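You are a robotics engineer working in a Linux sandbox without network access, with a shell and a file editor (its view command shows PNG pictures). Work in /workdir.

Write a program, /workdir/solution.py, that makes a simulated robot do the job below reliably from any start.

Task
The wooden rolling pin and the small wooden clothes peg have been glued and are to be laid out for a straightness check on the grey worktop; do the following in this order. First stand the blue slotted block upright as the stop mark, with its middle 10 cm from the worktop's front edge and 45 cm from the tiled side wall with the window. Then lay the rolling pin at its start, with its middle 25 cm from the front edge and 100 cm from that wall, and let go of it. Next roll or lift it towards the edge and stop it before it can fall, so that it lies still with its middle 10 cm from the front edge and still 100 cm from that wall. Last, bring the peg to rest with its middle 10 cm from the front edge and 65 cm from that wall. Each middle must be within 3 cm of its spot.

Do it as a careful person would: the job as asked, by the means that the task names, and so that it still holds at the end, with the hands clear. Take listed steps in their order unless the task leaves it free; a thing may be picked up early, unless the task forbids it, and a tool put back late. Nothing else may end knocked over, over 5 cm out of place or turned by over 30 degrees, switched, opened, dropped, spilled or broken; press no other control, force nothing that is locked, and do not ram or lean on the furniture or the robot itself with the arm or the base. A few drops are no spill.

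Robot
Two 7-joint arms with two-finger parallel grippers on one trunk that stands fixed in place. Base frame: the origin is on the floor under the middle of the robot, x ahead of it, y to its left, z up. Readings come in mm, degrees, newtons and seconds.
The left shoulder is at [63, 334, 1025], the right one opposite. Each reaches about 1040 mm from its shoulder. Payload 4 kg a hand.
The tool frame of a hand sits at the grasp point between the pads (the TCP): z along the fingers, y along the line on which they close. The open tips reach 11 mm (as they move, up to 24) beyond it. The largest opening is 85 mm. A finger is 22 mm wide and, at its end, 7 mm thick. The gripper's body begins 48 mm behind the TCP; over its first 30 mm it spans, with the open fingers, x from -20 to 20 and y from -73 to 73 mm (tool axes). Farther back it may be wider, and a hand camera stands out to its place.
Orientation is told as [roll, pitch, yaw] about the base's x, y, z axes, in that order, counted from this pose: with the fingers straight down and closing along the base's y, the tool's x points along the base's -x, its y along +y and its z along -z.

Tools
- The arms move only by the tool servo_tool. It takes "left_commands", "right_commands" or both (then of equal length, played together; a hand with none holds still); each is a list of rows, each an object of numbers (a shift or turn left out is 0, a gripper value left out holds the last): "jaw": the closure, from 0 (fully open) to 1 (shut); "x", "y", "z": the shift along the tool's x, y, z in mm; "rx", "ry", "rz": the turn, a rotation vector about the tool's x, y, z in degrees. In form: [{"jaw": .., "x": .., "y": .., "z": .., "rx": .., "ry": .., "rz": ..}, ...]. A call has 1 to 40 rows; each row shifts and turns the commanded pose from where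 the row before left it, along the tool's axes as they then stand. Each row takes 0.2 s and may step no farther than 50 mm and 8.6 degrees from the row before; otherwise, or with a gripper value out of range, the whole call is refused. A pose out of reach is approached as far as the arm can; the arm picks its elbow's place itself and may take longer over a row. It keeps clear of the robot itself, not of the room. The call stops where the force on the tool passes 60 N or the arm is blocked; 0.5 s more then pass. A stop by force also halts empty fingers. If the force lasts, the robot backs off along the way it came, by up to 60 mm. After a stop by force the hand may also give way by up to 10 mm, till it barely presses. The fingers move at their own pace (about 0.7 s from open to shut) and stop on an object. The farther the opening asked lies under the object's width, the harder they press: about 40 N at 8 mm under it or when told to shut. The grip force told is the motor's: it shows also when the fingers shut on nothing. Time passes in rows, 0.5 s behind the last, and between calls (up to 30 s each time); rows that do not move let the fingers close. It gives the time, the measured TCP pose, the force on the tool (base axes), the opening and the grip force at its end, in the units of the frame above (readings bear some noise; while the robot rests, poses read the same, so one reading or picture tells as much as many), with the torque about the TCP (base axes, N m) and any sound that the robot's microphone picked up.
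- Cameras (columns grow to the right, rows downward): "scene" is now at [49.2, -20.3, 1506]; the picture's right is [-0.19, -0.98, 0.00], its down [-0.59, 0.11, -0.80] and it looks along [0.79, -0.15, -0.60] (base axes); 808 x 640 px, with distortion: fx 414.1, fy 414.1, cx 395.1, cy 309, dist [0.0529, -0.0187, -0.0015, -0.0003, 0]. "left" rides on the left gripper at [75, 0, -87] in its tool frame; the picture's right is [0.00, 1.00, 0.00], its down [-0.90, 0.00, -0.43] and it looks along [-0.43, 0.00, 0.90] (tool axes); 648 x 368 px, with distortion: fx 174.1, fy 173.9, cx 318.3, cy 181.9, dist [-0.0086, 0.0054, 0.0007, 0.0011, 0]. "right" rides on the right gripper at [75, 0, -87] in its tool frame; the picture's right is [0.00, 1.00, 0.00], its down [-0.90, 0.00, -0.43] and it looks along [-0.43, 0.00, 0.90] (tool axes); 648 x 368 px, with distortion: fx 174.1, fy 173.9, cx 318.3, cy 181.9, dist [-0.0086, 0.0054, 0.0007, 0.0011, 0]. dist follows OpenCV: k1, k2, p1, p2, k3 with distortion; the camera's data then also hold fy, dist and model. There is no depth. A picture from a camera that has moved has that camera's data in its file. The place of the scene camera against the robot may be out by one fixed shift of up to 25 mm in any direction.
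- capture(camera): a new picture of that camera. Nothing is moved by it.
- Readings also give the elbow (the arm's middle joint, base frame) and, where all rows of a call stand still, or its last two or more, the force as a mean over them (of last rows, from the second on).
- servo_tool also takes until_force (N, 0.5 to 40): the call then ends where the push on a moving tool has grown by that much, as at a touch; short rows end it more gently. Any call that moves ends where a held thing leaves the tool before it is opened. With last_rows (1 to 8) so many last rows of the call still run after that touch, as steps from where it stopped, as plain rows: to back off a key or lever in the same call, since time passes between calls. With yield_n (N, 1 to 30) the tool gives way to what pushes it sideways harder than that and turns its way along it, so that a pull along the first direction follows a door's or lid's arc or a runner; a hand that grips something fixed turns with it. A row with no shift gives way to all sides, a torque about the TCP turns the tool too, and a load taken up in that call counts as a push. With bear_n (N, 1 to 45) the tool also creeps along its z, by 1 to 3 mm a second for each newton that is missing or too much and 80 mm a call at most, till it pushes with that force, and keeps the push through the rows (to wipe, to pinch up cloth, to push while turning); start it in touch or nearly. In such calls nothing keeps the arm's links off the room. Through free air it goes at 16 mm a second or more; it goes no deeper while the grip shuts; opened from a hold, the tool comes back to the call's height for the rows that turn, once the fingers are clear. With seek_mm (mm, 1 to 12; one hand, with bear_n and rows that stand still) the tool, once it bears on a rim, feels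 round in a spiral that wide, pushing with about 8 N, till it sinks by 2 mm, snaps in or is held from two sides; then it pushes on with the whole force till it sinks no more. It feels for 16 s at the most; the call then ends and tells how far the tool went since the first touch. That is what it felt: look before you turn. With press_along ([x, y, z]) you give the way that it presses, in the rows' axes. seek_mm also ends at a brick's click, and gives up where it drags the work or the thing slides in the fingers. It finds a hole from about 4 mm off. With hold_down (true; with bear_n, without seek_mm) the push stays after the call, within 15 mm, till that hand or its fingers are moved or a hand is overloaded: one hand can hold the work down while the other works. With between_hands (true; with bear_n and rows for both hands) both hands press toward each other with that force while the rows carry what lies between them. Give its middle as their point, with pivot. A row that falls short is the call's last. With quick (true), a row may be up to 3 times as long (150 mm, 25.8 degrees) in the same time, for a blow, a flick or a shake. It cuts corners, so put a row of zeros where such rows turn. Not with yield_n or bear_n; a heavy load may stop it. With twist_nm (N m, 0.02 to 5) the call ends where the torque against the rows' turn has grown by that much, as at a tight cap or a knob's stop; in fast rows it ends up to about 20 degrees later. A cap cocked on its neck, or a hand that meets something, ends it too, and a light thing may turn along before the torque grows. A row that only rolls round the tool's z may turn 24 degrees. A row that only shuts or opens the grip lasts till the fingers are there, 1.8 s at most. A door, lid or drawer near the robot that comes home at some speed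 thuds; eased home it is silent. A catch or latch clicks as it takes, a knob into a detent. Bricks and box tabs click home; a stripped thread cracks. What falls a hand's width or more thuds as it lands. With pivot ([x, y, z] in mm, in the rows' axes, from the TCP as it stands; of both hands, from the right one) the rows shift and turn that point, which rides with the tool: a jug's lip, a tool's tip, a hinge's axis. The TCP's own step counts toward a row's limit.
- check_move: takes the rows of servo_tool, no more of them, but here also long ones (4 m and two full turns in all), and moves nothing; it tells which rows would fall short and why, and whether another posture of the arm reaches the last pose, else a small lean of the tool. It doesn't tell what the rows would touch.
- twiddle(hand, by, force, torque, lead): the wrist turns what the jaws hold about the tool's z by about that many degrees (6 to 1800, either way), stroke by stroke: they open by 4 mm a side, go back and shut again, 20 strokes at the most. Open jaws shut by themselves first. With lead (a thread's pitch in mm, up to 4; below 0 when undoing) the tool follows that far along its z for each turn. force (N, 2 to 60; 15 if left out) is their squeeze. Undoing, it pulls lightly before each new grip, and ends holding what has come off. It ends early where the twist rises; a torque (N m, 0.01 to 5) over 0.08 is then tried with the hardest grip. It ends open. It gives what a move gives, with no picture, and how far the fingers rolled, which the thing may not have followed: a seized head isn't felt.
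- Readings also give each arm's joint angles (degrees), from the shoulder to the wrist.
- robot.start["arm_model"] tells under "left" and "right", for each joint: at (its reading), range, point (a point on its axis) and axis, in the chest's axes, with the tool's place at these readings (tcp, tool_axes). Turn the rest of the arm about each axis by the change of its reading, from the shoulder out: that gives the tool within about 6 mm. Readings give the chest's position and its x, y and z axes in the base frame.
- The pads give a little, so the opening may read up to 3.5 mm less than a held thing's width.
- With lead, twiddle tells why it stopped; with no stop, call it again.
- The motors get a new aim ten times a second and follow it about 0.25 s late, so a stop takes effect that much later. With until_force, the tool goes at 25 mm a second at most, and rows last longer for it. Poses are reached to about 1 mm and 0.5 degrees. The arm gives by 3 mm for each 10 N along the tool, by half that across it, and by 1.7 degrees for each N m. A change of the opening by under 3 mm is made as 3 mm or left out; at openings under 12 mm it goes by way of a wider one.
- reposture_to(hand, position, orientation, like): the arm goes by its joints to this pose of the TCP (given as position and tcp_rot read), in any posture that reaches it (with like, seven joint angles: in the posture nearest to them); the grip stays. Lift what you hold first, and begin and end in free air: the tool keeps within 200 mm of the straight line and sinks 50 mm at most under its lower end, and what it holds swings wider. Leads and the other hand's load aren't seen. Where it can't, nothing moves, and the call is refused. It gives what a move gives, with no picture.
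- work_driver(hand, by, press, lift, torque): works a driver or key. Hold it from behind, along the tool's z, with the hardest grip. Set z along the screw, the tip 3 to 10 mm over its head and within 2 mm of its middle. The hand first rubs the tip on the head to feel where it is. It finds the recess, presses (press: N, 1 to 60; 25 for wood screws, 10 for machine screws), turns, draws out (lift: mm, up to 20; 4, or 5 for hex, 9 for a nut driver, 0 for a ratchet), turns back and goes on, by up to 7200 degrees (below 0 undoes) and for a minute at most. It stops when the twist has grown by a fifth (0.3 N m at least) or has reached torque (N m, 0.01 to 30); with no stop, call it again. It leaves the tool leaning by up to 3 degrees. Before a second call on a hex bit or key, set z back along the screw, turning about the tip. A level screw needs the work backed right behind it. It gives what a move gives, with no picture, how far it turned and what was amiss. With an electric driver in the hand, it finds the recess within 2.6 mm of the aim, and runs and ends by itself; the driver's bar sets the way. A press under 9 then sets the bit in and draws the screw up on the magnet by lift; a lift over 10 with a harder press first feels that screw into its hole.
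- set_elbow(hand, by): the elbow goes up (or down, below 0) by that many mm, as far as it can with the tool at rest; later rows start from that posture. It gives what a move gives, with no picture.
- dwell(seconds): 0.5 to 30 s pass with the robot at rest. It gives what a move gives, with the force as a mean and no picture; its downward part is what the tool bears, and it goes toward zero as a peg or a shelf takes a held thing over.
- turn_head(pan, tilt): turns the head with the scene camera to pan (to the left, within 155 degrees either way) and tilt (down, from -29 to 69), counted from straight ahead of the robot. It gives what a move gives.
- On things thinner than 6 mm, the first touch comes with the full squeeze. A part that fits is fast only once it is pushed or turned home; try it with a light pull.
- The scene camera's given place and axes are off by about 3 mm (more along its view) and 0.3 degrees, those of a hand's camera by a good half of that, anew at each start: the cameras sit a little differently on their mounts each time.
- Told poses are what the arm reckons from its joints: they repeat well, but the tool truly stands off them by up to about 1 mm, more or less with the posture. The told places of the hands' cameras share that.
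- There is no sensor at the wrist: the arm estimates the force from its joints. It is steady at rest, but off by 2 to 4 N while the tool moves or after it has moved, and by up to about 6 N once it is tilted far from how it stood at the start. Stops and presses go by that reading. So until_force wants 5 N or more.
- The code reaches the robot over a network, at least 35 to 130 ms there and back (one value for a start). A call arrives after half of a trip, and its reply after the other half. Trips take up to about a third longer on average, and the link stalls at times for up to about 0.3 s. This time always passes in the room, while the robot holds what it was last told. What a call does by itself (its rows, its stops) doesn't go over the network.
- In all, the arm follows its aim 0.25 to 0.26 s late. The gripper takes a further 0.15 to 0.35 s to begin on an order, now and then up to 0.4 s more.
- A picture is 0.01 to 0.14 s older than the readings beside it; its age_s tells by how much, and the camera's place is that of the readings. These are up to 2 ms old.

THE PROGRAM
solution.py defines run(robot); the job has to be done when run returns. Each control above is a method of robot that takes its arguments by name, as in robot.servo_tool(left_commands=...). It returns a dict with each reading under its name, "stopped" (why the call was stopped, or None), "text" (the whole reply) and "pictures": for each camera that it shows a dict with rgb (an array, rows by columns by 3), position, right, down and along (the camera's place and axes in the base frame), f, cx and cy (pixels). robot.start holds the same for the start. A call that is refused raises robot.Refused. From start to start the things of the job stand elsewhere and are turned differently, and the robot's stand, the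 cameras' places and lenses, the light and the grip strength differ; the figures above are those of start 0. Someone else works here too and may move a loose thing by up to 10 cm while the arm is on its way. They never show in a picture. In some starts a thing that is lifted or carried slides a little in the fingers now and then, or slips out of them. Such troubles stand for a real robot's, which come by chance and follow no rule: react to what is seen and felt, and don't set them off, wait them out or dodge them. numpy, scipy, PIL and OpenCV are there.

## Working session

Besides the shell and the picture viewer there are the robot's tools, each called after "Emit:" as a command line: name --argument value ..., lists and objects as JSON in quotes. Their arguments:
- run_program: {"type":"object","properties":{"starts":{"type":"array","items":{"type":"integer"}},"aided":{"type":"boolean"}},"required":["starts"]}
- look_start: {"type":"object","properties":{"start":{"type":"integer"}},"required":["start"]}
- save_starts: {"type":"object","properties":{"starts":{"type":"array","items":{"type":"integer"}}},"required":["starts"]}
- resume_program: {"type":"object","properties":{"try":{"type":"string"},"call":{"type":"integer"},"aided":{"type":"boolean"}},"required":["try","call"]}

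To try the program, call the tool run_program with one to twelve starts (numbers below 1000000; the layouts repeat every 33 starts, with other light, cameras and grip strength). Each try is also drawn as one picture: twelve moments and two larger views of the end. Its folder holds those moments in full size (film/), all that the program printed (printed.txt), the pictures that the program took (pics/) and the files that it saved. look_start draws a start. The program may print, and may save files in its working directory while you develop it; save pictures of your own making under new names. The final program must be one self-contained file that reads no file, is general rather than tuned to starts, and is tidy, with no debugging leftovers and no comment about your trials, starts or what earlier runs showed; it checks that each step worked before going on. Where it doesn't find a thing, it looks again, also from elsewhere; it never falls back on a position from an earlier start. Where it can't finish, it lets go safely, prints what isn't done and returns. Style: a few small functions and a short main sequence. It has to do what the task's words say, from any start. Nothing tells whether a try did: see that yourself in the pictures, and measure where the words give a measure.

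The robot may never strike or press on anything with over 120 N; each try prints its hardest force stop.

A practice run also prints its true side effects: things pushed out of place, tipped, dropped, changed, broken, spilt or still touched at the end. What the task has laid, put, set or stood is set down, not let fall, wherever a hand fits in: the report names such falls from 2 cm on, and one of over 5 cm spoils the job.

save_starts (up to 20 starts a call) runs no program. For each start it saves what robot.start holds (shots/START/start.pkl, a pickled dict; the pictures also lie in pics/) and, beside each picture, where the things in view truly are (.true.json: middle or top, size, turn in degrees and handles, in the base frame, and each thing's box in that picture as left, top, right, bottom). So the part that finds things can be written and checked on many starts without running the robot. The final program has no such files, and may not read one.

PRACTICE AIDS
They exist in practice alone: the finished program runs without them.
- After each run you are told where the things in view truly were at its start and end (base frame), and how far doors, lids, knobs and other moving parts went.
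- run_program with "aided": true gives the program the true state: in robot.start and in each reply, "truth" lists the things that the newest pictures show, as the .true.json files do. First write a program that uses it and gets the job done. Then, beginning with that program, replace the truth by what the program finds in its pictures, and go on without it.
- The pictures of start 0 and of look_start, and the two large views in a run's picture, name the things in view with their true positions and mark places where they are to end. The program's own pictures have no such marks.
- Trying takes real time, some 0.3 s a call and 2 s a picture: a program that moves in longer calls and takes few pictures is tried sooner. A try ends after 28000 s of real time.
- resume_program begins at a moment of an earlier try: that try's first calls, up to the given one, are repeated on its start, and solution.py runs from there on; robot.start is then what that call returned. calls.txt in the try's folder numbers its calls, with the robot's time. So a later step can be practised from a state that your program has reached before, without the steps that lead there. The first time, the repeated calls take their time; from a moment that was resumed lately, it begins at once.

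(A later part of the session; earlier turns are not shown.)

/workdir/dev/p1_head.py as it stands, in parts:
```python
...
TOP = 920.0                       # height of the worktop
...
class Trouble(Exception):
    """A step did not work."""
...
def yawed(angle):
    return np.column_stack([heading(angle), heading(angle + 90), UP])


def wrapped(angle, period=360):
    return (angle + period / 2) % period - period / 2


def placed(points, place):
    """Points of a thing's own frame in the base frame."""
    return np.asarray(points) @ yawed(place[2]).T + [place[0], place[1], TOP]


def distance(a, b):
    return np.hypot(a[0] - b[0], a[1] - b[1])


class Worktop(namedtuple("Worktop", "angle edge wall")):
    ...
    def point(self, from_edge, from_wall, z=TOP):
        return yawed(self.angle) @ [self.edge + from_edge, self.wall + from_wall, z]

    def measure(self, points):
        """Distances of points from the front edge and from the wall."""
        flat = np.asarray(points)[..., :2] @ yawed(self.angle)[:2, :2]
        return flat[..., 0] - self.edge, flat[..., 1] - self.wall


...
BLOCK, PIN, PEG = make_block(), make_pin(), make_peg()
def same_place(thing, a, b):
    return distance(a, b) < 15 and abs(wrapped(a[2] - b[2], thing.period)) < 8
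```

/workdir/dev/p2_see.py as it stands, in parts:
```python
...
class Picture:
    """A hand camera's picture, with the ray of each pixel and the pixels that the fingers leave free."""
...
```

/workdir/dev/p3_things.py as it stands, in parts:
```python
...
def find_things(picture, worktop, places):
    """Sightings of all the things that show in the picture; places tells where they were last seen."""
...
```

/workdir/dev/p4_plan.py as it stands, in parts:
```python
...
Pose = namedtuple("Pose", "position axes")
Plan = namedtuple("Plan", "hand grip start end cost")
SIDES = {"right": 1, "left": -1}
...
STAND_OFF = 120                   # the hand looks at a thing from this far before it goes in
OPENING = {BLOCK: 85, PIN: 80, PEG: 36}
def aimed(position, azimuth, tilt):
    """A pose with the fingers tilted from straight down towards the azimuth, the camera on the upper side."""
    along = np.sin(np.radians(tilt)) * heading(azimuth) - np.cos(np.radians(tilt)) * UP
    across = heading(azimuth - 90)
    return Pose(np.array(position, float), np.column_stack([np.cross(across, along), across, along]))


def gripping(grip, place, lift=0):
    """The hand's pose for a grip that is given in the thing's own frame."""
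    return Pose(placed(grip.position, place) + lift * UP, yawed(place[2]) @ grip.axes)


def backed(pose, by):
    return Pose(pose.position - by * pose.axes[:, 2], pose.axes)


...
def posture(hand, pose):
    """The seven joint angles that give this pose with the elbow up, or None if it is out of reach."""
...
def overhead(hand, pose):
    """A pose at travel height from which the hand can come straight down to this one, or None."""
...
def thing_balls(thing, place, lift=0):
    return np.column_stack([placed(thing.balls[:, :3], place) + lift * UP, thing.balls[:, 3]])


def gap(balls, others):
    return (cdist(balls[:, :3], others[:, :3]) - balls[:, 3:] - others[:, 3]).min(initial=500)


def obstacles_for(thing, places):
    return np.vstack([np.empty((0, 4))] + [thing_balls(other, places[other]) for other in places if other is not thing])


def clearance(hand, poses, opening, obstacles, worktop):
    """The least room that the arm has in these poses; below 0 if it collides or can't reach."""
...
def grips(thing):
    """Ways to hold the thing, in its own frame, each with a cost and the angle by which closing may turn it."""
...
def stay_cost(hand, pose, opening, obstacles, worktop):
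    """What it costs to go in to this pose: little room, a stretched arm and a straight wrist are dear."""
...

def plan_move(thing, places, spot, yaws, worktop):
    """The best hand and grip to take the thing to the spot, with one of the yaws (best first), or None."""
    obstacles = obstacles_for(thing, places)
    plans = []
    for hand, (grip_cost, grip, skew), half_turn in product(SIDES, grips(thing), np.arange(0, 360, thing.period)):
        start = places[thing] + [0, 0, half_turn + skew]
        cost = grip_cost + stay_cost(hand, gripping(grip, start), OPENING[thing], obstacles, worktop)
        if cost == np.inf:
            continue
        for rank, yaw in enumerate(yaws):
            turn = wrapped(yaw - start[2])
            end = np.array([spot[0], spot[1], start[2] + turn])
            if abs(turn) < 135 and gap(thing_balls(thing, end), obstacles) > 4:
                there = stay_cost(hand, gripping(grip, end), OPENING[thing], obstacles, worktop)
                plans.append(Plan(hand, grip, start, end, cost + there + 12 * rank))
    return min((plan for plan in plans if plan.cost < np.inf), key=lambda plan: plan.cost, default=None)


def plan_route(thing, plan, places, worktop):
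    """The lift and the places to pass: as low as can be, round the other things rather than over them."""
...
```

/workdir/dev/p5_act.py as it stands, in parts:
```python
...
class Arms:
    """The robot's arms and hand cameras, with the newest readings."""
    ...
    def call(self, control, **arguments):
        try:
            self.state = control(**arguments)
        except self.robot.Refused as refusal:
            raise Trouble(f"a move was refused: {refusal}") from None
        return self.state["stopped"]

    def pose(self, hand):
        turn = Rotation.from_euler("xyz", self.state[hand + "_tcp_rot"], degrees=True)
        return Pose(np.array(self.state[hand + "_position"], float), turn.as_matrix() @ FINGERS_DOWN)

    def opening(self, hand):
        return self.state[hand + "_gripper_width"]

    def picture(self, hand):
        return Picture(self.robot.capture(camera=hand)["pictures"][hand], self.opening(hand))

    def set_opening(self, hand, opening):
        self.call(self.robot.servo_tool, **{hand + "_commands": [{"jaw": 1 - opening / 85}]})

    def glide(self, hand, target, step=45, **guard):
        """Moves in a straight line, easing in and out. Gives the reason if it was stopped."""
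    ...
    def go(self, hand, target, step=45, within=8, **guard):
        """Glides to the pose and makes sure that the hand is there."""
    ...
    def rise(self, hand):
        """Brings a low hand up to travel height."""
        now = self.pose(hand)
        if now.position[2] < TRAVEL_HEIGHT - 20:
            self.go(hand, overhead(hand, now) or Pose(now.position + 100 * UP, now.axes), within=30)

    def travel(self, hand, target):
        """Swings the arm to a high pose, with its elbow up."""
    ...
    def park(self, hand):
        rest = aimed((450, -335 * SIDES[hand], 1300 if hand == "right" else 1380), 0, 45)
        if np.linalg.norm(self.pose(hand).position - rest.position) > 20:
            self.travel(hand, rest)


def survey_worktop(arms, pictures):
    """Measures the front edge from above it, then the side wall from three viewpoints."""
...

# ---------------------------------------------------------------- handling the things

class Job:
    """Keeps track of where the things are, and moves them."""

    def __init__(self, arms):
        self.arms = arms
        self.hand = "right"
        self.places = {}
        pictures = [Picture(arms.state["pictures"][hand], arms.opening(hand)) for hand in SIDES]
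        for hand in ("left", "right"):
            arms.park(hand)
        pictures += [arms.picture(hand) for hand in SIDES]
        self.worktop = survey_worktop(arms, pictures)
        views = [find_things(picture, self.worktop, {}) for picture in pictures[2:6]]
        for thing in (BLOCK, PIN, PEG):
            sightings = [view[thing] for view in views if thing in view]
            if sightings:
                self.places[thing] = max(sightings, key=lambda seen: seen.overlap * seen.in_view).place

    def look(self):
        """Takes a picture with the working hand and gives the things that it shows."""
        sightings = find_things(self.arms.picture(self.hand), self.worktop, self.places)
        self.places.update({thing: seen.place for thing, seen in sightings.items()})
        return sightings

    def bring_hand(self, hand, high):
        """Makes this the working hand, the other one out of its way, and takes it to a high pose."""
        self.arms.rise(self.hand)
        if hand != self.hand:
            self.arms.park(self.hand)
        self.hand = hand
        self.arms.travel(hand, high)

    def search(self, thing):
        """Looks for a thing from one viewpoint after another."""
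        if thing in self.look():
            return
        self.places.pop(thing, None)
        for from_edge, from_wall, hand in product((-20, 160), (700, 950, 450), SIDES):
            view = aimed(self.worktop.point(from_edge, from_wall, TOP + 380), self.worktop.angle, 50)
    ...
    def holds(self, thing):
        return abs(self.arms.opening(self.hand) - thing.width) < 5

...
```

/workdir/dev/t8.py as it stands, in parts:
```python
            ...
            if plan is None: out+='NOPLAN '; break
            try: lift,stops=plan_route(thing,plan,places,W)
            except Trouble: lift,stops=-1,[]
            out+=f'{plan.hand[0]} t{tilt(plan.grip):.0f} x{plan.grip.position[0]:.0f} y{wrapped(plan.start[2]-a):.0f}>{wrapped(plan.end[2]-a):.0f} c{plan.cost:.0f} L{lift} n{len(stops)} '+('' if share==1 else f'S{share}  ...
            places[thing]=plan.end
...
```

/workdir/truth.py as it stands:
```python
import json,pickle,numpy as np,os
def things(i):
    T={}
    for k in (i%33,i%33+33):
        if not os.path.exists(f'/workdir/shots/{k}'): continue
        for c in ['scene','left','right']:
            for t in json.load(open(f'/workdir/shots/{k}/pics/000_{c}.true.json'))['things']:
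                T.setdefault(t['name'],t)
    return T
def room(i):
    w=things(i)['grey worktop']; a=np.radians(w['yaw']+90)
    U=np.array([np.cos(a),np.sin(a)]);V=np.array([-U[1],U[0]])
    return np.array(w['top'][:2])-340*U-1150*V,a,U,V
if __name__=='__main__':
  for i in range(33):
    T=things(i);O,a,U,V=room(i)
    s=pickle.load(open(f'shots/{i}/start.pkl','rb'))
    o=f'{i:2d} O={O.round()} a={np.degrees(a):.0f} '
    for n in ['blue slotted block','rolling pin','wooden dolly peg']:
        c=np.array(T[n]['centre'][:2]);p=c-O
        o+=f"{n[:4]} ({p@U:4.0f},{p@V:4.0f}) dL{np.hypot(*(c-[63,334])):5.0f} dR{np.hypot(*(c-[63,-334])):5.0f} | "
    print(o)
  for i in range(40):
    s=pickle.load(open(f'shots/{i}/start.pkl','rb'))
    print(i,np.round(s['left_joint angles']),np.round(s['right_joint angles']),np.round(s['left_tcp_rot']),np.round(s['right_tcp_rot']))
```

```bash
cd /workdir && python3 - <<'EOF'
s=open('dev/p4_plan.py').read()
i=s.index('def plan_move(')
s=s[:i]+'''def plan_route(thing, hand, grip, start, end, obstacles, worktop):
    """The lift and the places to pass, round the other things rather than over them; None if there is no way."""
    (u0, u1), (v0, v1) = worktop.measure([start, end])
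    corners = [((u0 + u1) / 2, (v0 + v1) / 2), (u0, v1), (u1, v0)]
    corners += product((u0, (u0 + u1) / 2), (min(v0, v1) - 80, min(max(v0, v1) + 80, 1000)))
    arrival = start[2] if thing is PIN else end[2]      # the long pin is turned only over its spot
    routes = []
    for lift, corner in product((10, 26, 70), corners):
        stops = [start, np.append(worktop.point(*corner)[:2], (start[2] + arrival) / 2), np.append(end[:2], arrival), end]
        path = np.vstack([np.linspace(a, b, 2 + int(np.abs(b - a).max() / 15)) for a, b in zip(stops, stops[1:])])
        poses = [gripping(grip, place, lift) for place in path]
        rooms = [gap(thing_balls(thing, place, lift), obstacles) for place in path]
        room = min(*rooms, clearance(hand, poses, thing.width, obstacles, worktop))
        if room > 2:
            length = sum(distance(a, b) for a, b in zip(stops, stops[1:]))
            routes.append((length + 12 * lift + 20 * max(0, 20 - room), lift, stops[1 + (corner is corners[0]):]))
    return min(routes, key=lambda route: route[0])[1:] if routes else None


def plan_move(thing, places, spot, yaws, worktop):
    """The best hand, grip and route to take the thing to the spot, with one of the yaws (best first), or None."""
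    obstacles = obstacles_for(thing, places)
    moves = []
    for hand, (grip_cost, grip, skew), half_turn in product(SIDES, grips(thing), np.arange(0, 360, thing.period)):
        start = places[thing] + [0, 0, half_turn + skew]
        cost = grip_cost + stay_cost(hand, gripping(grip, start), OPENING[thing], obstacles, worktop)
        for rank, yaw in enumerate(yaws if cost < np.inf else []):
            turn = wrapped(yaw - start[2])
            end = np.array([spot[0], spot[1], start[2] + turn])
            if abs(turn) < 135 and gap(thing_balls(thing, end), obstacles) > 4:
                there = stay_cost(hand, gripping(grip, end), OPENING[thing], obstacles, worktop)
                moves.append((cost + there + 12 * rank, (hand, grip, start, end)))
    for cost, move in sorted(moves, key=lambda entry: entry[0])[:12]:
        route = cost < np.inf and plan_route(thing, *move, obstacles, worktop)
        if route:
            return Plan(*move, *route)
    return None
'''
s=s.replace('"hand grip start end cost"','"hand grip start end lift stops"')
open('dev/p4_plan.py','w').write(s)
t=open('dev/t8.py').read()
t=t.replace('''            try: lift,stops=plan_route(thing,plan,places,W)
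            except Trouble: lift,stops=-1,[]
''','''            lift,stops=plan.lift,plan.stops
''').replace(' c{plan.cost:.0f}','')
open('dev/t8.py','w').write(t)
EOF
python3 dev/t8.py | egrep '^( 1| 4| 7|12|13|14|19|23)'
```

```text
 1 r t85 x12 y0>30 L10 n2 | r t45 x-5 y0>0 L10 n2 | l t20 x-2 y0>-90 L10 n2 | r t5 x-1 y0>0 L10 n2 |  2.1s
 4 l t85 x12 y0>-30 L10 n2 | l t30 x-4 y0>0 L10 n2 | l t20 x-2 y0>-90 L10 n2 | l t70 x-15 y0>0 L10 n2 |  1.7s
 7 r t65 x12 y0>0 L10 n2 | r t45 x-20 y0>0 L10 n2 | l t30 x-4 y0>-90 L10 n2 | r t20 x-4 y0>0 L10 n2 |  2.4s
12 r t75 x12 y0>0 L10 n2 | l t20 x-2 y0>0 L10 n2 | l t20 x-2 y0>-90 L10 n2 | l t50 x-11 y0>0 L10 n2 |  1.6s
13 r t85 x12 y0>0 L10 n2 | l t20 x-2 y0>0 L10 n2 | l t20 x-2 y0>-90 L10 n2 | l t40 x-9 y0>0 L10 n2 |  2.4s
14 r t75 x12 y0>0 L10 n3 | r t45 x-35 y0>0 L10 n2 | l t30 x-4 y0>-90 L10 n2 | r t30 x-7 y0>0 L10 n2 |  2.4s
19 r t75 x12 y0>0 L10 n2 | r t30 x-4 y0>0 L10 n3 | l t30 x-4 y0>-90 L10 n2 | r t20 x-24 y20>0 L10 n2 |  2.6s
23 r t65 x12 y0>0 L10 n2 | l t30 x-4 y0>0 L10 n2 | l t20 x-2 y0>-90 L10 n2 | r t70 x-15 y0>0 L10 n2 |  1.7s
```

```bash
cd /workdir && python3 - <<'EOF'
s=open('dev/p5_act.py').read()
i=s.index('# ---------------------------------------------------------------- handling the things')
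s=s[:i]+'''# ---------------------------------------------------------------- handling the things

class Job:
    """Keeps track of where the things are, and moves them."""

    def __init__(self, robot):
        self.arms = Arms(robot)
        self.hand = "right"
        self.worktop = None
        self.places = {}

    def survey(self):
        """Measures the worktop and notes the things that show meanwhile."""
        arms = self.arms
        pictures = [Picture(arms.state["pictures"][hand], arms.opening(hand)) for hand in SIDES]
        for hand in ("left", "right"):
            arms.park(hand)
        pictures += [arms.picture(hand) for hand in SIDES]
        self.worktop = survey_worktop(arms, pictures)
        views = [find_things(picture, self.worktop, {}) for picture in pictures[2:6]]
        for thing in (BLOCK, PIN, PEG):
            sightings = [view[thing] for view in views if thing in view]
            if sightings:
                self.places[thing] = max(sightings, key=lambda seen: seen.overlap * seen.in_view).place

    def look(self):
        """Takes a picture with the working hand and gives the things that it shows."""
        sightings = find_things(self.arms.picture(self.hand), self.worktop, self.places)
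        self.places.update({thing: seen.place for thing, seen in sightings.items()})
        return sightings

    def bring_hand(self, hand, high):
        """Makes this the working hand, the other one out of its way, and takes it to a high pose."""
        self.arms.rise(self.hand)
        if hand != self.hand:
            self.arms.park(self.hand)
        self.hand = hand
        self.arms.travel(hand, high)

    def search(self, thing):
        """Looks for a thing from one viewpoint after another."""
        if thing in self.look():
            return
        for from_edge, from_wall, hand in product((-20, 160), (700, 950, 450), SIDES):
            view = aimed(self.worktop.point(from_edge, from_wall, TOP + 380), self.worktop.angle, 50)
            if posture(hand, view) is not None:
                self.bring_hand(hand, view)
                if thing in self.look():
                    return
        self.places.pop(thing, None)
        raise Trouble(f"the {thing.name} is not found")

    def choose_plan(self, thing, spot, yaws):
        """A move to the spot or, where no one grip reaches both ends, part of the way there."""
        place = self.places[thing]
        for share in (1, 0.8, 0.6, 0.4, 0.25):
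            aim = place[:2] + share * (spot[:2] - place[:2])
            plan = plan_move(thing, self.places, aim, yaws if share == 1 else [place[2], place[2] + 180], self.worktop)
            if plan:
                return plan
        raise Trouble(f"no grip reaches the {thing.name}")

    def follow(self, thing, plan, must_show=True):
        """Looks again and fits the plan to what is seen, unless something has been moved."""
        before = dict(self.places)
        if thing not in self.look() and must_show:
            raise Trouble(f"the {thing.name} is out of sight")
        for other, place in self.places.items():
            if other not in before or not same_place(other, before[other], place):
                raise Trouble(f"the {other.name} is not where it was expected")
        change = self.places[thing] - before[thing]
        return plan._replace(start=plan.start + [change[0], change[1], wrapped(change[2], thing.period)])

    def carry(self, thing, plan):
        """Shuts the fingers, lifts the thing just clear, takes it to its spot and sets it down."""
        arms, hand = self.arms, plan.hand
        arms.set_opening(hand, 0)
        taken = arms.pose(hand).position
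        along, _, height = yawed(plan.start[2]).T @ (taken - placed([0, 0, 0], plan.start))
        grip = Pose(np.array([along, 0, height]), plan.grip.axes)
        try:
            for place, step in [(plan.start, 6)] + [(stop, 20) for stop in plan.stops]:
                if not arms.holds(hand, thing):
                    raise Trouble(f"the {thing.name} is not between the fingers")
                arms.go(hand, gripping(grip, place, plan.lift), step)
                self.places[thing] = place
        finally:
            if arms.holds(hand, thing):
                now = arms.pose(hand)
                arms.glide(hand, Pose(np.append(now.position[:2], taken[2] - 3), now.axes), 3, until_force=8)
            arms.set_opening(hand, OPENING[thing])
            arms.wait(1)

    def move(self, thing, plan):
        """Goes in to the grip, looking at every stage, carries the thing and backs out."""
        arms, hand = self.arms, plan.hand
        self.bring_hand(hand, overhead(hand, backed(gripping(plan.grip, plan.start), STAND_OFF)))
        arms.set_opening(hand, OPENING[thing])
        plan = self.follow(thing, plan, must_show=False)
        arms.go(hand, backed(gripping(plan.grip, plan.start), STAND_OFF), 30)
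        plan = self.follow(thing, plan)
        back = 0
        try:
            for back, within in ((50, 4), (0, 1.5)):
                arms.go(hand, backed(gripping(plan.grip, plan.start), back), 10, within, until_force=10)
                plan = self.follow(thing, plan)
            self.carry(thing, plan)
        finally:
            arms.glide(hand, backed(arms.pose(hand), STAND_OFF - back), 20)

    def is_at(self, thing, spot, within):
        self.search(thing)
        return distance(self.places[thing], spot) < within

    def bring(self, thing, spot, yaws):
        """Moves the thing, again and again if need be, till it is seen at rest on the spot."""
        for _ in range(10):
            try:
                if thing not in self.places:
                    self.search(thing)
                if thing is not PEG:
                    self.make_room(thing_balls(thing, (spot[0], spot[1], yaws[0])), 75 if thing is BLOCK else 35)
                self.move(thing, self.choose_plan(thing, spot, yaws))
                if self.is_at(thing, spot, 10):
                    return
            except Trouble as trouble:
                print(f"Trying again: {trouble}.")
                self.search(thing)
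        raise Trouble(f"the {thing.name} could not be brought to its spot")

    def make_room(self, taken_up, room):
        """Lays the peg aside if it is too near to where another thing is to go."""
        if PEG not in self.places or gap(thing_balls(PEG, self.places[PEG]), taken_up) > room:
            return
        angle = self.worktop.angle
        others = np.vstack([taken_up, obstacles_for(PEG, self.places)])
        spots = [self.worktop.point(*spot) for spot in product((220, 300), (580, 650, 720))]
        spot = max(spots, key=lambda spot: gap(thing_balls(PEG, (spot[0], spot[1], angle)), others))
        self.bring(PEG, spot, [angle, angle + 180, self.places[PEG][2], self.places[PEG][2] + 180])

    def clear_hands(self):
        try:
            self.arms.rise(self.hand)
            self.arms.park(self.hand)
        except Trouble as trouble:
            print(f"The hand stays where it is: {trouble}.")


# ---------------------------------------------------------------- the job

# Each spot is (from the front edge, from the wall); turns count from square to the edge, the best first.
Step = namedtuple("Step", "words thing spot turns")
STEPS = [Step("stand the block as the stop mark", BLOCK, (100, 450), (0, -30, 30)),
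         Step("lay the rolling pin at its start", PIN, (250, 1000), (0, 180)),
         Step("bring the rolling pin to the edge", PIN, (100, 1000), (-90, 90, 0, 180)),
         Step("bring the peg to its spot", PEG, (100, 650), (0, 180, -45, 45, 135, -135))]


def run(robot):
    job = Job(robot)
    to_do = list(STEPS)
    try:
        job.survey()
        for _ in range(3):
            while to_do:
                step = to_do[0]
                job.bring(step.thing, job.worktop.point(*step.spot), np.add(step.turns, job.worktop.angle))
                to_do.pop(0)
            to_do = [step for step in (STEPS[0], *STEPS[2:])
                     if not job.is_at(step.thing, job.worktop.point(*step.spot), 18)]
            if not to_do:
                break
    except Trouble as trouble:
        print(f"Giving up: {trouble}.")
    job.clear_hands()
    print("Not done: " + "; ".join(step.words for step in to_do) if to_do else "Done.")
'''
s=s.replace('''    def picture(self, hand):''','''    def holds(self, hand, thing):
        return abs(self.opening(hand) - thing.width) < 5

    def wait(self, seconds):
        self.call(self.robot.dwell, seconds=seconds)

    def picture(self, hand):''')
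open('dev/p5_act.py','w').write(s)
EOF
cat > dev/log.py <<'EOF'


# ======== dev logging (not in the final file)
_run = run
_LOG = []
def _log(*a):
    with open('log.txt', 'a') as f:
        f.write(' '.join(str(x) for x in a) + '\n')
def _r(v, n=0):
    return '[' + ' '.join(f'{x:.{n}f}' for x in v) + ']'
class _Spy:
    def __init__(self, robot):
        self.r = robot; self.start = robot.start; self.Refused = robot.Refused; self.n = 0; self.truth = {}; self.npic = 0
    def __getattr__(self, name):
        f = getattr(self.r, name)
        def g(**k):
            try:
                res = f(**k)
            except self.r.Refused as e:
                self.n += 1
                _log(self.n, name, 'REFUSED', e); raise
            self.n += 1
            if name == 'capture':
                self.truth = {t['name']: t for t in res.get('truth', [])}
                _log(self.n, 'capture', k['camera'])
            else:
                h = k.get('hand') or ('left' if 'left_commands' in k else 'right' if 'right_commands' in k else _JOB[0].hand)
                rows = k.get(h + '_commands', [])
                sound = [l for l in res['text'].split('\n') if 'sound' in l or 'heard' in l or 'thud' in l]
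                _log(self.n, f"t={res['t']:.1f}", name, h[0], len(rows), _r(res[h + '_position'], 1), _r(res[h + '_tcp_rot']), 'F', _r(res[h + '_force'], 1),
                     'w', res[h + '_gripper_width'], 'g', res[h + '_grasp_force'], 'q', _r(res[h + '_joint angles']), 'STOP ' + str(res['stopped']) if res['stopped'] else '', sound or '')
            return res
        return g
_JOB = []
_NAMES = {BLOCK: 'blue slotted block', PIN: 'rolling pin', PEG: 'wooden dolly peg'}
_init = Job.__init__
def _i(self, robot):
    _init(self, robot); _JOB[:] = [self]
Job.__init__ = _i
_look = Job.look
def _l(self):
    s = _look(self); T = self.arms.robot.truth
    for th, n in _NAMES.items():
        t = T.get(n); o = f'      {th.name[:5]:5s}'
        if t:
            o += f" true {_r(t['centre'])} yaw {t.get('yaw')} tilt {t.get('tilt')}"
        if th in s:
            o += f' seen {_r(s[th].place)} ov {s[th].overlap:.2f} iv {s[th].in_view:.2f}'
            if t: o += f" err {_r(s[th].place[:2] - t['centre'][:2], 1)}"
        if t or th in s: _log(o)
    return s
Job.look = _l
_move = Job.move
def _m(self, thing, plan):
    _log('== MOVE', thing.name, plan.hand, 'tilt', round(np.degrees(np.arccos(-plan.grip.axes[2, 2]))), 'grip', _r(plan.grip.position), _r(plan.start), '->', _r(plan.end), 'lift', plan.lift, 'stops', len(plan.stops))
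    return _move(self, thing, plan)
Job.move = _m
_sv = Job.survey
def _s(self):
    _sv(self); _log('== SURVEY', _r(self.worktop, 1), {t.name: _r(p) for t, p in self.places.items()})
Job.survey = _s
_print = print
def print(*a):
    _print(*a); _log('!!', *a)
def run(robot):
    _run(_Spy(robot))
EOF
cat > build.sh <<'EOF'
#!/bin/bash
cd /workdir
cat dev/p1_head.py dev/p2_see.py dev/p3_things.py dev/p4_plan.py dev/p5_act.py > solution.py
[ "$1" = dev ] && cat dev/log.py >> solution.py
python3 -c "import solution" && wc -l solution.py
EOF
chmod +x build.sh; ./build.sh dev; grep -n -B3 -A1 '^# -----' solution.py | head -60
```

```text
852 solution.py
20-    """A step did not work."""
21-
22-
23:# ---------------------------------------------------------------- geometry
24-
--
55-        return flat[..., 0] - self.edge, flat[..., 1] - self.wall
56-
57-
58:# ---------------------------------------------------------------- the things
59-
--
108-    return distance(a, b) < 15 and abs(wrapped(a[2] - b[2], thing.period)) < 8
109-
110-
111:# ---------------------------------------------------------------- seeing
112-
--
318-    return sightings
319-
320-
321:# ---------------------------------------------------------------- planning
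322-
--
500-        if route:
501-            return Plan(*move, *route)
502-    return None
503:# ---------------------------------------------------------------- moving the arms
504-
--
608-    raise Trouble("the worktop could not be measured")
609-
610-
611:# ---------------------------------------------------------------- handling the things
612-
--
756-            print(f"The hand stays where it is: {trouble}.")
757-
758-
759:# ---------------------------------------------------------------- the job
760-
```

Emit:
run_program --starts '[0]' --aided true

```text
start 0: the program ran to its end; ended at 461 s after 249 calls; force stops 0; side effects: none; picture: runs/007_start0/film.png
truly, at the start (base frame, mm): blue slotted block middle [887.0, -406.0, 1013.0], turned -90.0 degrees; grey worktop top [890.0, 150.0, 920.0], turned -90.0 degrees; rolling pin middle [893.0, -117.0, 948.0], turned 0.0 degrees; wooden dolly peg middle [614.0, -242.0, 927.0], turned -90.0 degrees
truly, at the end (base frame, mm): blue slotted block middle [645.0, -552.0, 1013.0], turned -90.0 degrees; grey worktop top [890.0, 150.0, 920.0], turned -90.0 degrees; rolling pin middle [646.0, 2.0, 948.0], turned -89.0 degrees; wooden dolly peg middle [646.0, -352.0, 927.0], turned -90.0 degrees
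truly, parts that move: top baking drawer slides from 0 (shut) to 400 (open) mm: 0 at the start, 0 to 0 on the way, 0 at the end; second baking drawer slides from 0 (shut) to 400 (open) mm: 0 at the start, 0 to 0 on the way, 0 at the end; kitchen scale tare button slides from 0 (shut) to 2 (open) mm: -0 at the start, -0 to -0 on the way, -0 at the end
Trying again: the peg is not where it was expected.
Trying again: the peg is not where it was expected.
Trying again: the peg is not where it was expected.
Trying again: the peg is not where it was expected.
Trying again: the peg is not where it was expected.
Trying again: the peg is not where it was expected.
Trying again: the peg is not where it was expected.
Trying again: the peg is not where it was expected.
Trying again: the peg is not where it was expected.
Trying again: the peg is not where it was expected.
Done.
```

```bash
cd /workdir && cut -c1-190 runs/007_start0/log.txt | sed -n 1,175p
```

```text
1 t=7.9 reposture_to l 0 [449.8 335.2 1380.1] [-0 45 180] F [0.2 0.5 -2.0] w 85.3 g 0.0 q [0 -13 1 72 -0 77 1]  
2 t=15.9 reposture_to r 0 [450.3 -335.0 1300.3] [0 45 -180] F [-0.1 -0.6 1.7] w 85.3 g 0.0 q [-1 -18 0 90 -1 62 2]  
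3 capture right
4 capture left
5 t=18.3 servo_tool r 5 [521.5 -335.6 1220.1] [-0 30 180] F [0.4 -0.7 0.7] w 85.3 g 0.0 q [-1 -1 1 83 -1 68 2]  
6 capture right
7 t=22.6 servo_tool r 15 [540.1 -535.6 1230.8] [-0 75 135] F [-0.1 -1.1 2.4] w 85.3 g 0.1 q [-21 -2 -21 117 94 43 -111]  
8 capture right
9 t=24.4 servo_tool r 5 [649.5 -536.4 1239.1] [1 75 136] F [-1.3 -0.3 3.9] w 85.3 g 0.0 q [-16 13 -21 99 94 49 -106]  
10 capture right
11 t=26.4 servo_tool r 6 [578.8 -535.7 1350.3] [-1 75 134] F [0.3 0.1 2.2] w 85.3 g 0.0 q [-20 -0 -20 93 72 46 -79]  
12 capture right
== SURVEY [0.1 545.7 -1002.9] {'block': '[888 -407 -2]', 'rolling pin': '[893 -118 -180]', 'peg': '[615 -242 -179]'}
== MOVE block right tilt 75 grip [12 0 122] [888 -407 -2] -> [646 -552 0] lift 10 stops 2
13 t=33.4 reposture_to r 0 [784.3 -402.6 1240.1] [-0 75 177] F [-0.9 0.3 1.2] w 85.3 g 0.1 q [-10 18 -2 91 50 -7 -48]  
14 t=34.2 servo_tool r 1 [784.2 -402.7 1240.1] [-0 75 177] F [-0.9 0.2 1.1] w 85.3 g 0.0 q [-10 18 -2 91 50 -7 -48]  
15 capture right
      block true [887 -406 1013] yaw -90.0 tilt 0 seen [889 -406 -2] ov 0.98 iv 0.72 err [1.6 -0.4]
      rolli true [893 -117 948] yaw 0.0 tilt 0
      peg   true [614 -242 927] yaw -90.0 tilt 0
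16 t=37.6 servo_tool r 10 [783.6 -403.5 1072.3] [-0 75 177] F [-0.8 -1.0 2.4] w 85.3 g 0.0 q [8 32 23 107 22 -36 -27]  
17 capture right
      block true [887 -406 1013] yaw -90.0 tilt 0 seen [889 -408 -1] ov 0.98 iv 1.00 err [2.4 -1.9]
      rolli true [893 -117 948] yaw 0.0 tilt 0 seen [895 -120 -180] ov 0.97 iv 0.57 err [1.6 -3.0]
      peg   true [614 -242 927] yaw -90.0 tilt 0 seen [958 131 -175] ov 0.55 iv 0.83 err [344.1 372.8]
!! Trying again: the peg is not where it was expected.
18 capture right
      block true [887 -406 1013] yaw -90.0 tilt 0 seen [889 -407 -1] ov 0.98 iv 1.00 err [2.4 -1.2]
      rolli true [893 -117 948] yaw 0.0 tilt 0 seen [895 -120 -179] ov 0.97 iv 0.57 err [1.6 -3.0]
      peg   true [614 -242 927] yaw -90.0 tilt 0 seen [957 130 -176] ov 0.55 iv 0.82 err [342.7 371.9]
== MOVE block right tilt 75 grip [12 0 122] [889 -407 -1] -> [646 -552 0] lift 10 stops 2
19 t=41.5 servo_tool r 7 [784.5 -403.2 1241.4] [1 75 179] F [-0.7 -0.9 3.6] w 85.3 g 0.1 q [-14 19 -8 90 54 -5 -50]  
20 t=43.0 reposture_to r 0 [786.0 -406.0 1239.2] [-0 75 180] F [-0.6 -0.1 4.0] w 85.3 g 0.0 q [-14 19 -6 90 64 -8 -59]  
21 t=43.8 servo_tool r 1 [785.9 -406.1 1239.4] [-0 75 179] F [-0.6 -0.2 4.0] w 85.3 g 0.0 q [-14 19 -6 90 64 -8 -59]  
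22 capture right
      block true [887 -406 1013] yaw -90.0 tilt 0 seen [888 -407 -1] ov 0.98 iv 0.71 err [0.9 -1.2]
      rolli true [893 -117 948] yaw 0.0 tilt 0
      peg   true [614 -242 927] yaw -90.0 tilt 0
23 t=47.1 servo_tool r 10 [784.0 -406.1 1073.5] [-0 75 180] F [-0.4 -0.3 4.5] w 85.3 g 0.0 q [6 32 23 107 26 -37 -30]  
24 capture right
      block true [887 -406 1013] yaw -90.0 tilt 0 seen [889 -408 -1] ov 0.98 iv 1.00 err [1.7 -1.9]
      rolli true [893 -117 948] yaw 0.0 tilt 0 seen [895 -120 -180] ov 0.96 iv 0.60 err [1.5 -3.0]
      peg   true [614 -242 927] yaw -90.0 tilt 0
25 t=52.1 servo_tool r 13 [851.5 -407.9 1055.1] [-0 75 178] F [-1.3 -1.0 2.6] w 85.3 g 0.1 q [5 40 21 94 25 -32 -32]  
26 capture right
      block true [887 -406 1013] yaw -90.0 tilt 0 seen [888 -408 -1] ov 0.98 iv 0.76 err [0.9 -1.9]
      rolli true [893 -117 948] yaw 0.0 tilt 0 seen [897 -121 -179] ov 0.98 iv 0.43 err [3.7 -3.9]
      peg   true [614 -242 927] yaw -90.0 tilt 0
27 t=56.2 servo_tool r 10 [900.1 -408.0 1042.0] [-0 75 178] F [-1.8 -0.3 3.4] w 85.3 g 0.0 q [3 46 19 84 26 -28 -34]  
28 capture right
      block true [887 -406 1013] yaw -90.0 tilt 0 seen [889 -408 0] ov 0.99 iv 0.51 err [1.6 -1.9]
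      rolli true [893 -117 948] yaw 0.0 tilt 0
      peg   true [614 -242 927] yaw -90.0 tilt 0 seen [947 -57 -154] ov 0.64 iv 0.92 err [333.4 184.9]
29 t=59.9 servo_tool r 11 [784.2 -405.0 1073.8] [-0 75 178] F [-0.5 -0.7 2.6] w 85.3 g 0.0 q [7 32 23 107 24 -37 -29]  
!! Trying again: the peg is not where it was expected.
30 capture right
      block true [887 -406 1013] yaw -90.0 tilt 0 seen [889 -408 -1] ov 0.99 iv 1.00 err [1.6 -1.9]
      rolli true [893 -117 948] yaw 0.0 tilt 0 seen [895 -121 -180] ov 0.97 iv 0.59 err [2.2 -3.9]
      peg   true [614 -242 927] yaw -90.0 tilt 0 seen [956 129 -177] ov 0.53 iv 0.91 err [342.0 371.2]
== MOVE block right tilt 75 grip [12 0 122] [889 -408 -1] -> [646 -552 0] lift 10 stops 2
31 t=63.2 servo_tool r 7 [784.3 -405.5 1240.4] [0 75 179] F [-1.1 -1.2 1.6] w 85.3 g 0.1 q [-12 19 -4 90 60 -8 -57]  
32 t=64.1 reposture_to r 0 [784.4 -405.4 1239.8] [0 75 179] F [-1.1 -1.1 1.5] w 85.3 g 0.2 q [-12 19 -4 90 60 -8 -57]  
33 t=64.9 servo_tool r 1 [784.3 -405.4 1239.9] [0 75 179] F [-1.2 -1.2 1.5] w 85.3 g 0.2 q [-12 19 -4 90 60 -8 -57]  
34 capture right
      block true [887 -406 1013] yaw -90.0 tilt 0 seen [889 -406 -1] ov 0.99 iv 0.72 err [1.6 -0.4]
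      rolli true [893 -117 948] yaw 0.0 tilt 0
      peg   true [614 -242 927] yaw -90.0 tilt 0
35 t=68.2 servo_tool r 10 [785.0 -404.5 1072.4] [0 75 179] F [-2.6 -2.0 3.9] w 85.3 g 0.1 q [7 32 23 107 24 -37 -29]  
36 capture right
      block true [887 -406 1013] yaw -90.0 tilt 0 seen [889 -407 -1] ov 0.98 iv 1.00 err [2.4 -1.2]
      rolli true [893 -117 948] yaw 0.0 tilt 0 seen [896 -119 -180] ov 0.97 iv 0.59 err [2.8 -2.4]
      peg   true [614 -242 927] yaw -90.0 tilt 0 seen [956 132 -175] ov 0.52 iv 0.90 err [341.8 374.2]
37 t=73.0 servo_tool r 13 [852.9 -406.8 1055.7] [0 75 179] F [-1.9 -0.9 2.7] w 85.3 g 0.0 q [4 40 20 94 26 -32 -32]  
38 capture right
      block true [887 -406 1013] yaw -90.0 tilt 0 seen [888 -408 -1] ov 0.98 iv 0.75 err [0.9 -1.9]
      rolli true [893 -117 948] yaw 0.0 tilt 0 seen [896 -121 -179] ov 0.98 iv 0.43 err [2.8 -3.9]
      peg   true [614 -242 927] yaw -90.0 tilt 0
39 t=76.8 servo_tool r 9 [900.6 -408.0 1041.9] [0 75 179] F [-1.3 -0.3 2.6] w 85.3 g 0.1 q [2 46 18 83 27 -28 -34]  
40 capture right
      block true [887 -406 1013] yaw -90.0 tilt 0 seen [889 -409 0] ov 0.99 iv 0.51 err [1.7 -2.6]
      rolli true [893 -117 948] yaw 0.0 tilt 0
      peg   true [614 -242 927] yaw -90.0 tilt 0 seen [944 -56 -155] ov 0.64 iv 0.91 err [329.9 185.7]
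41 t=80.5 servo_tool r 11 [784.8 -406.9 1073.4] [0 75 179] F [-0.6 -0.5 2.7] w 85.3 g 0.0 q [5 32 22 106 26 -37 -29]  
!! Trying again: the peg is not where it was expected.
42 capture right
      block true [887 -406 1013] yaw -90.0 tilt 0 seen [889 -408 -1] ov 0.98 iv 1.00 err [2.4 -1.8]
      rolli true [893 -117 948] yaw 0.0 tilt 0 seen [895 -120 -180] ov 0.97 iv 0.60 err [2.1 -3.0]
      peg   true [614 -242 927] yaw -90.0 tilt 0 seen [954 130 -176] ov 0.50 iv 0.95 err [339.6 372.2]
== MOVE block right tilt 75 grip [12 0 122] [889 -408 -1] -> [646 -552 0] lift 10 stops 2
43 t=83.8 servo_tool r 7 [784.7 -406.5 1240.3] [0 75 179] F [-0.4 0.0 2.5] w 85.3 g 0.1 q [-12 19 -3 90 64 -9 -61]  
44 t=84.8 reposture_to r 0 [785.6 -405.8 1240.0] [0 75 179] F [-1.7 -1.8 2.1] w 85.3 g 0.0 q [-11 19 -2 90 62 -8 -60]  
45 t=85.7 servo_tool r 1 [785.6 -405.8 1240.1] [0 75 179] F [-1.7 -1.9 2.0] w 85.3 g 0.0 q [-11 19 -2 90 62 -8 -60]  
46 capture right
      block true [887 -406 1013] yaw -90.0 tilt 0 seen [888 -407 -1] ov 0.98 iv 0.71 err [0.9 -1.0]
      rolli true [893 -117 948] yaw 0.0 tilt 0
      peg   true [614 -242 927] yaw -90.0 tilt 0
47 t=89.0 servo_tool r 10 [784.0 -405.1 1073.2] [0 75 179] F [-0.1 -0.8 4.2] w 85.3 g 0.0 q [7 32 23 107 24 -37 -29]  
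48 capture right
      block true [887 -406 1013] yaw -90.0 tilt 0 seen [889 -408 -1] ov 0.99 iv 1.00 err [2.4 -1.7]
      rolli true [893 -117 948] yaw 0.0 tilt 0 seen [894 -120 -180] ov 0.97 iv 0.58 err [0.6 -3.0]
      peg   true [614 -242 927] yaw -90.0 tilt 0 seen [955 132 -176] ov 0.52 iv 0.90 err [341.0 373.8]
49 t=93.8 servo_tool r 13 [852.7 -407.2 1054.4] [0 75 179] F [-1.3 -1.8 4.1] w 85.3 g 0.0 q [4 40 20 94 26 -32 -32]  
50 capture right
      block true [887 -406 1013] yaw -90.0 tilt 0 seen [889 -408 -1] ov 0.99 iv 0.76 err [2.4 -1.7]
      rolli true [893 -117 948] yaw 0.0 tilt 0 seen [896 -122 -179] ov 0.98 iv 0.43 err [2.9 -4.5]
      peg   true [614 -242 927] yaw -90.0 tilt 0
51 t=97.8 servo_tool r 10 [901.9 -407.6 1042.3] [0 75 179] F [-2.2 -1.2 4.2] w 85.3 g 0.0 q [3 46 19 83 28 -28 -36]  
52 capture right
      block true [887 -406 1013] yaw -90.0 tilt 0 seen [889 -408 -1] ov 0.99 iv 0.49 err [1.7 -1.7]
      rolli true [893 -117 948] yaw 0.0 tilt 0
      peg   true [614 -242 927] yaw -90.0 tilt 0 seen [941 -59 -154] ov 0.63 iv 0.88 err [326.9 182.9]
53 t=101.6 servo_tool r 11 [786.3 -405.8 1073.4] [0 75 179] F [-1.3 0.3 2.0] w 85.3 g 0.1 q [6 32 22 106 26 -37 -30]  
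!! Trying again: the peg is not where it was expected.
54 capture right
      block true [887 -406 1013] yaw -90.0 tilt 0 seen [890 -408 -1] ov 0.98 iv 1.00 err [2.5 -1.7]
      rolli true [893 -117 948] yaw 0.0 tilt 0 seen [894 -121 -181] ov 0.97 iv 0.59 err [1.3 -3.8]
      peg   true [614 -242 927] yaw -90.0 tilt 0
== MOVE block right tilt 75 grip [12 0 122] [890 -408 -1] -> [646 -552 0] lift 10 stops 2
55 t=104.8 servo_tool r 7 [785.8 -406.9 1240.6] [-0 75 179] F [-1.3 -1.7 3.4] w 85.3 g 0.0 q [-12 19 -3 90 65 -9 -62]  
56 t=105.8 reposture_to r 0 [786.1 -406.7 1239.5] [-0 75 179] F [-1.3 -1.7 3.4] w 85.3 g 0.2 q [-12 19 -3 90 65 -9 -62]  
57 t=106.6 servo_tool r 1 [786.0 -406.7 1239.6] [-0 75 179] F [-1.4 -1.7 3.3] w 85.3 g 0.0 q [-12 19 -3 90 65 -9 -62]  
58 capture right
      block true [887 -406 1013] yaw -90.0 tilt 0 seen [888 -407 -1] ov 0.98 iv 0.71 err [1.1 -0.9]
      rolli true [893 -117 948] yaw 0.0 tilt 0
      peg   true [614 -242 927] yaw -90.0 tilt 0
59 t=109.9 servo_tool r 10 [784.0 -405.8 1073.4] [0 75 179] F [-0.7 -1.1 4.2] w 85.3 g 0.0 q [5 32 22 107 26 -37 -29]  
60 capture right
      block true [887 -406 1013] yaw -90.0 tilt 0 seen [889 -408 -1] ov 0.99 iv 1.00 err [1.9 -1.7]
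      rolli true [893 -117 948] yaw 0.0 tilt 0 seen [894 -119 -180] ov 0.97 iv 0.60 err [1.3 -2.3]
      peg   true [614 -242 927] yaw -90.0 tilt 0
61 t=114.8 servo_tool r 13 [852.9 -406.9 1055.1] [-0 75 179] F [-2.1 -0.7 2.8] w 85.3 g 0.1 q [5 41 21 94 25 -32 -32]  
62 capture right
      block true [887 -406 1013] yaw -90.0 tilt 0 seen [888 -408 -1] ov 0.98 iv 0.76 err [1.1 -1.7]
      rolli true [893 -117 948] yaw 0.0 tilt 0 seen [897 -121 -179] ov 0.98 iv 0.43 err [3.7 -4.4]
      peg   true [614 -242 927] yaw -90.0 tilt 0
63 t=118.7 servo_tool r 9 [899.5 -407.6 1041.8] [-0 75 179] F [-2.1 -2.4 3.6] w 85.3 g 0.1 q [3 46 19 84 26 -28 -34]  
64 capture right
      block true [887 -406 1013] yaw -90.0 tilt 0 seen [889 -408 -1] ov 0.99 iv 0.51 err [1.8 -1.7]
      rolli true [893 -117 948] yaw 0.0 tilt 0
      peg   true [614 -242 927] yaw -90.0 tilt 0 seen [945 -56 -153] ov 0.65 iv 0.90 err [331.1 186.4]
65 t=121.6 servo_tool r 1 [899.9 -407.7 1042.2] [-0 75 179] F [-2.2 -2.0 3.4] w 68.0 g 39.9 q [3 46 18 84 27 -28 -34]  
66 t=123.2 servo_tool r 4 [900.1 -407.6 1051.2] [-0 75 179] F [-1.3 -1.4 -1.1] w 68.0 g 40.0 q [2 45 18 83 28 -27 -35]  
67 t=128.6 servo_tool r 24 [656.7 -551.9 1052.8] [-0 75 179] F [-0.7 0.2 -2.5] w 68.0 g 39.8 q [-20 29 22 119 50 -58 -34]  
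68 t=129.6 servo_tool r 2 [657.0 -551.9 1052.7] [-0 75 180] F [-1.5 0.4 -0.7] w 68.0 g 39.1 q [-21 29 22 119 51 -58 -34]  
69 t=132.3 servo_tool r 9 [657.1 -552.1 1042.3] [-0 75 -180] F [-1.7 -0.7 3.3] w 68.0 g 40.2 q [-21 31 22 120 50 -60 -32] STOP stopped in row 9 (right hand): the force on the tool changed by
70 t=133.8 servo_tool r 1 [657.0 -552.1 1042.4] [-0 75 -180] F [-0.9 -0.2 5.3] w 85.3 g 0.1 q [-21 31 22 120 50 -60 -32]  
71 t=135.4 dwell r 0 [657.0 -552.1 1042.3] [-0 75 -180] F [-1.0 -0.2 5.2] w 85.3 g 0.0 q [-21 31 22 120 50 -60 -32]  
72 t=138.2 servo_tool r 11 [541.2 -553.1 1072.8] [-0 75 -180] F [-0.2 -0.8 3.8] w 85.3 g 0.0 q [-31 19 25 132 64 -66 -32]  
73 capture right
      block true [645 -552 1013] yaw -90.0 tilt 0 seen [647 -553 -1] ov 0.98 iv 1.00 err [2.0 -1.1]
      rolli true [893 -117 948] yaw 0.0 tilt 0 seen [896 -116 -180] ov 0.96 iv 1.00 err [2.8 0.8]
      peg   true [614 -242 927] yaw -90.0 tilt 0 seen [616 -243 -180] ov 0.91 iv 1.00 err [2.4 -1.3]
== MOVE rolling pin right tilt 45 grip [-5 0 39] [896 -116 0] -> [796 -2 0] lift 10 stops 2
74 t=141.4 servo_tool r 7 [541.6 -552.7 1240.2] [-0 75 -180] F [-0.6 -0.8 2.6] w 85.3 g 0.1 q [-28 -0 23 114 89 -49 -71]  
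75 t=148.3 reposture_to r 0 [805.6 -116.5 1240.4] [0 45 -180] F [-0.3 0.1 2.8] w 85.3 g 0.0 q [22 41 -0 27 17 70 -21]  
76 t=149.3 servo_tool r 1 [805.2 -116.5 1239.7] [0 45 -180] F [-1.6 1.6 2.1] w 80.2 g 0.0 q [22 41 -0 28 17 69 -22]  
77 capture right
      block true [645 -552 1013] yaw -90.0 tilt 0
      rolli true [893 -117 948] yaw 0.0 tilt 0 seen [893 -118 -180] ov 0.96 iv 0.88 err [-0.1 -0.7]
      peg   true [614 -242 927] yaw -90.0 tilt 0
78 t=153.0 servo_tool r 12 [802.6 -118.2 1044.1] [0 45 -180] F [-0.9 -0.6 1.3] w 80.2 g 0.1 q [25 39 6 68 22 33 -36]  
79 capture right
      block true [645 -552 1013] yaw -90.0 tilt 0
      rolli true [893 -117 948] yaw 0.0 tilt 0 seen [894 -119 -180] ov 0.97 iv 0.78 err [0.6 -1.5]
      peg   true [614 -242 927] yaw -90.0 tilt 0
80 t=157.4 servo_tool r 13 [852.8 -118.1 995.2] [-0 45 180] F [-1.2 -0.8 1.1] w 80.2 g 0.1 q [22 48 4 60 21 31 -34]  
81 capture right
      block true [645 -552 1013] yaw -90.0 tilt 0
      rolli true [893 -117 948] yaw 0.0 tilt 0 seen [892 -119 -180] ov 0.98 iv 0.47 err [-0.9 -2.2]
      peg   true [614 -242 927] yaw -90.0 tilt 0
82 t=160.8 servo_tool r 9 [886.2 -119.2 957.9] [0 45 -180] F [-0.3 0.0 -0.1] w 80.2 g 0.0 q [21 54 4 53 20 32 -32]  
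83 capture right
      block true [645 -552 1013] yaw -90.0 tilt 0
      rolli true [893 -117 948] yaw 0.0 tilt 0 seen [892 -119 -180] ov 0.96 iv 0.38 err [-0.9 -2.2]
      peg   true [614 -242 927] yaw -90.0 tilt 0 seen [918 130 -172] ov 0.57 iv 0.93 err [303.8 371.7]
```

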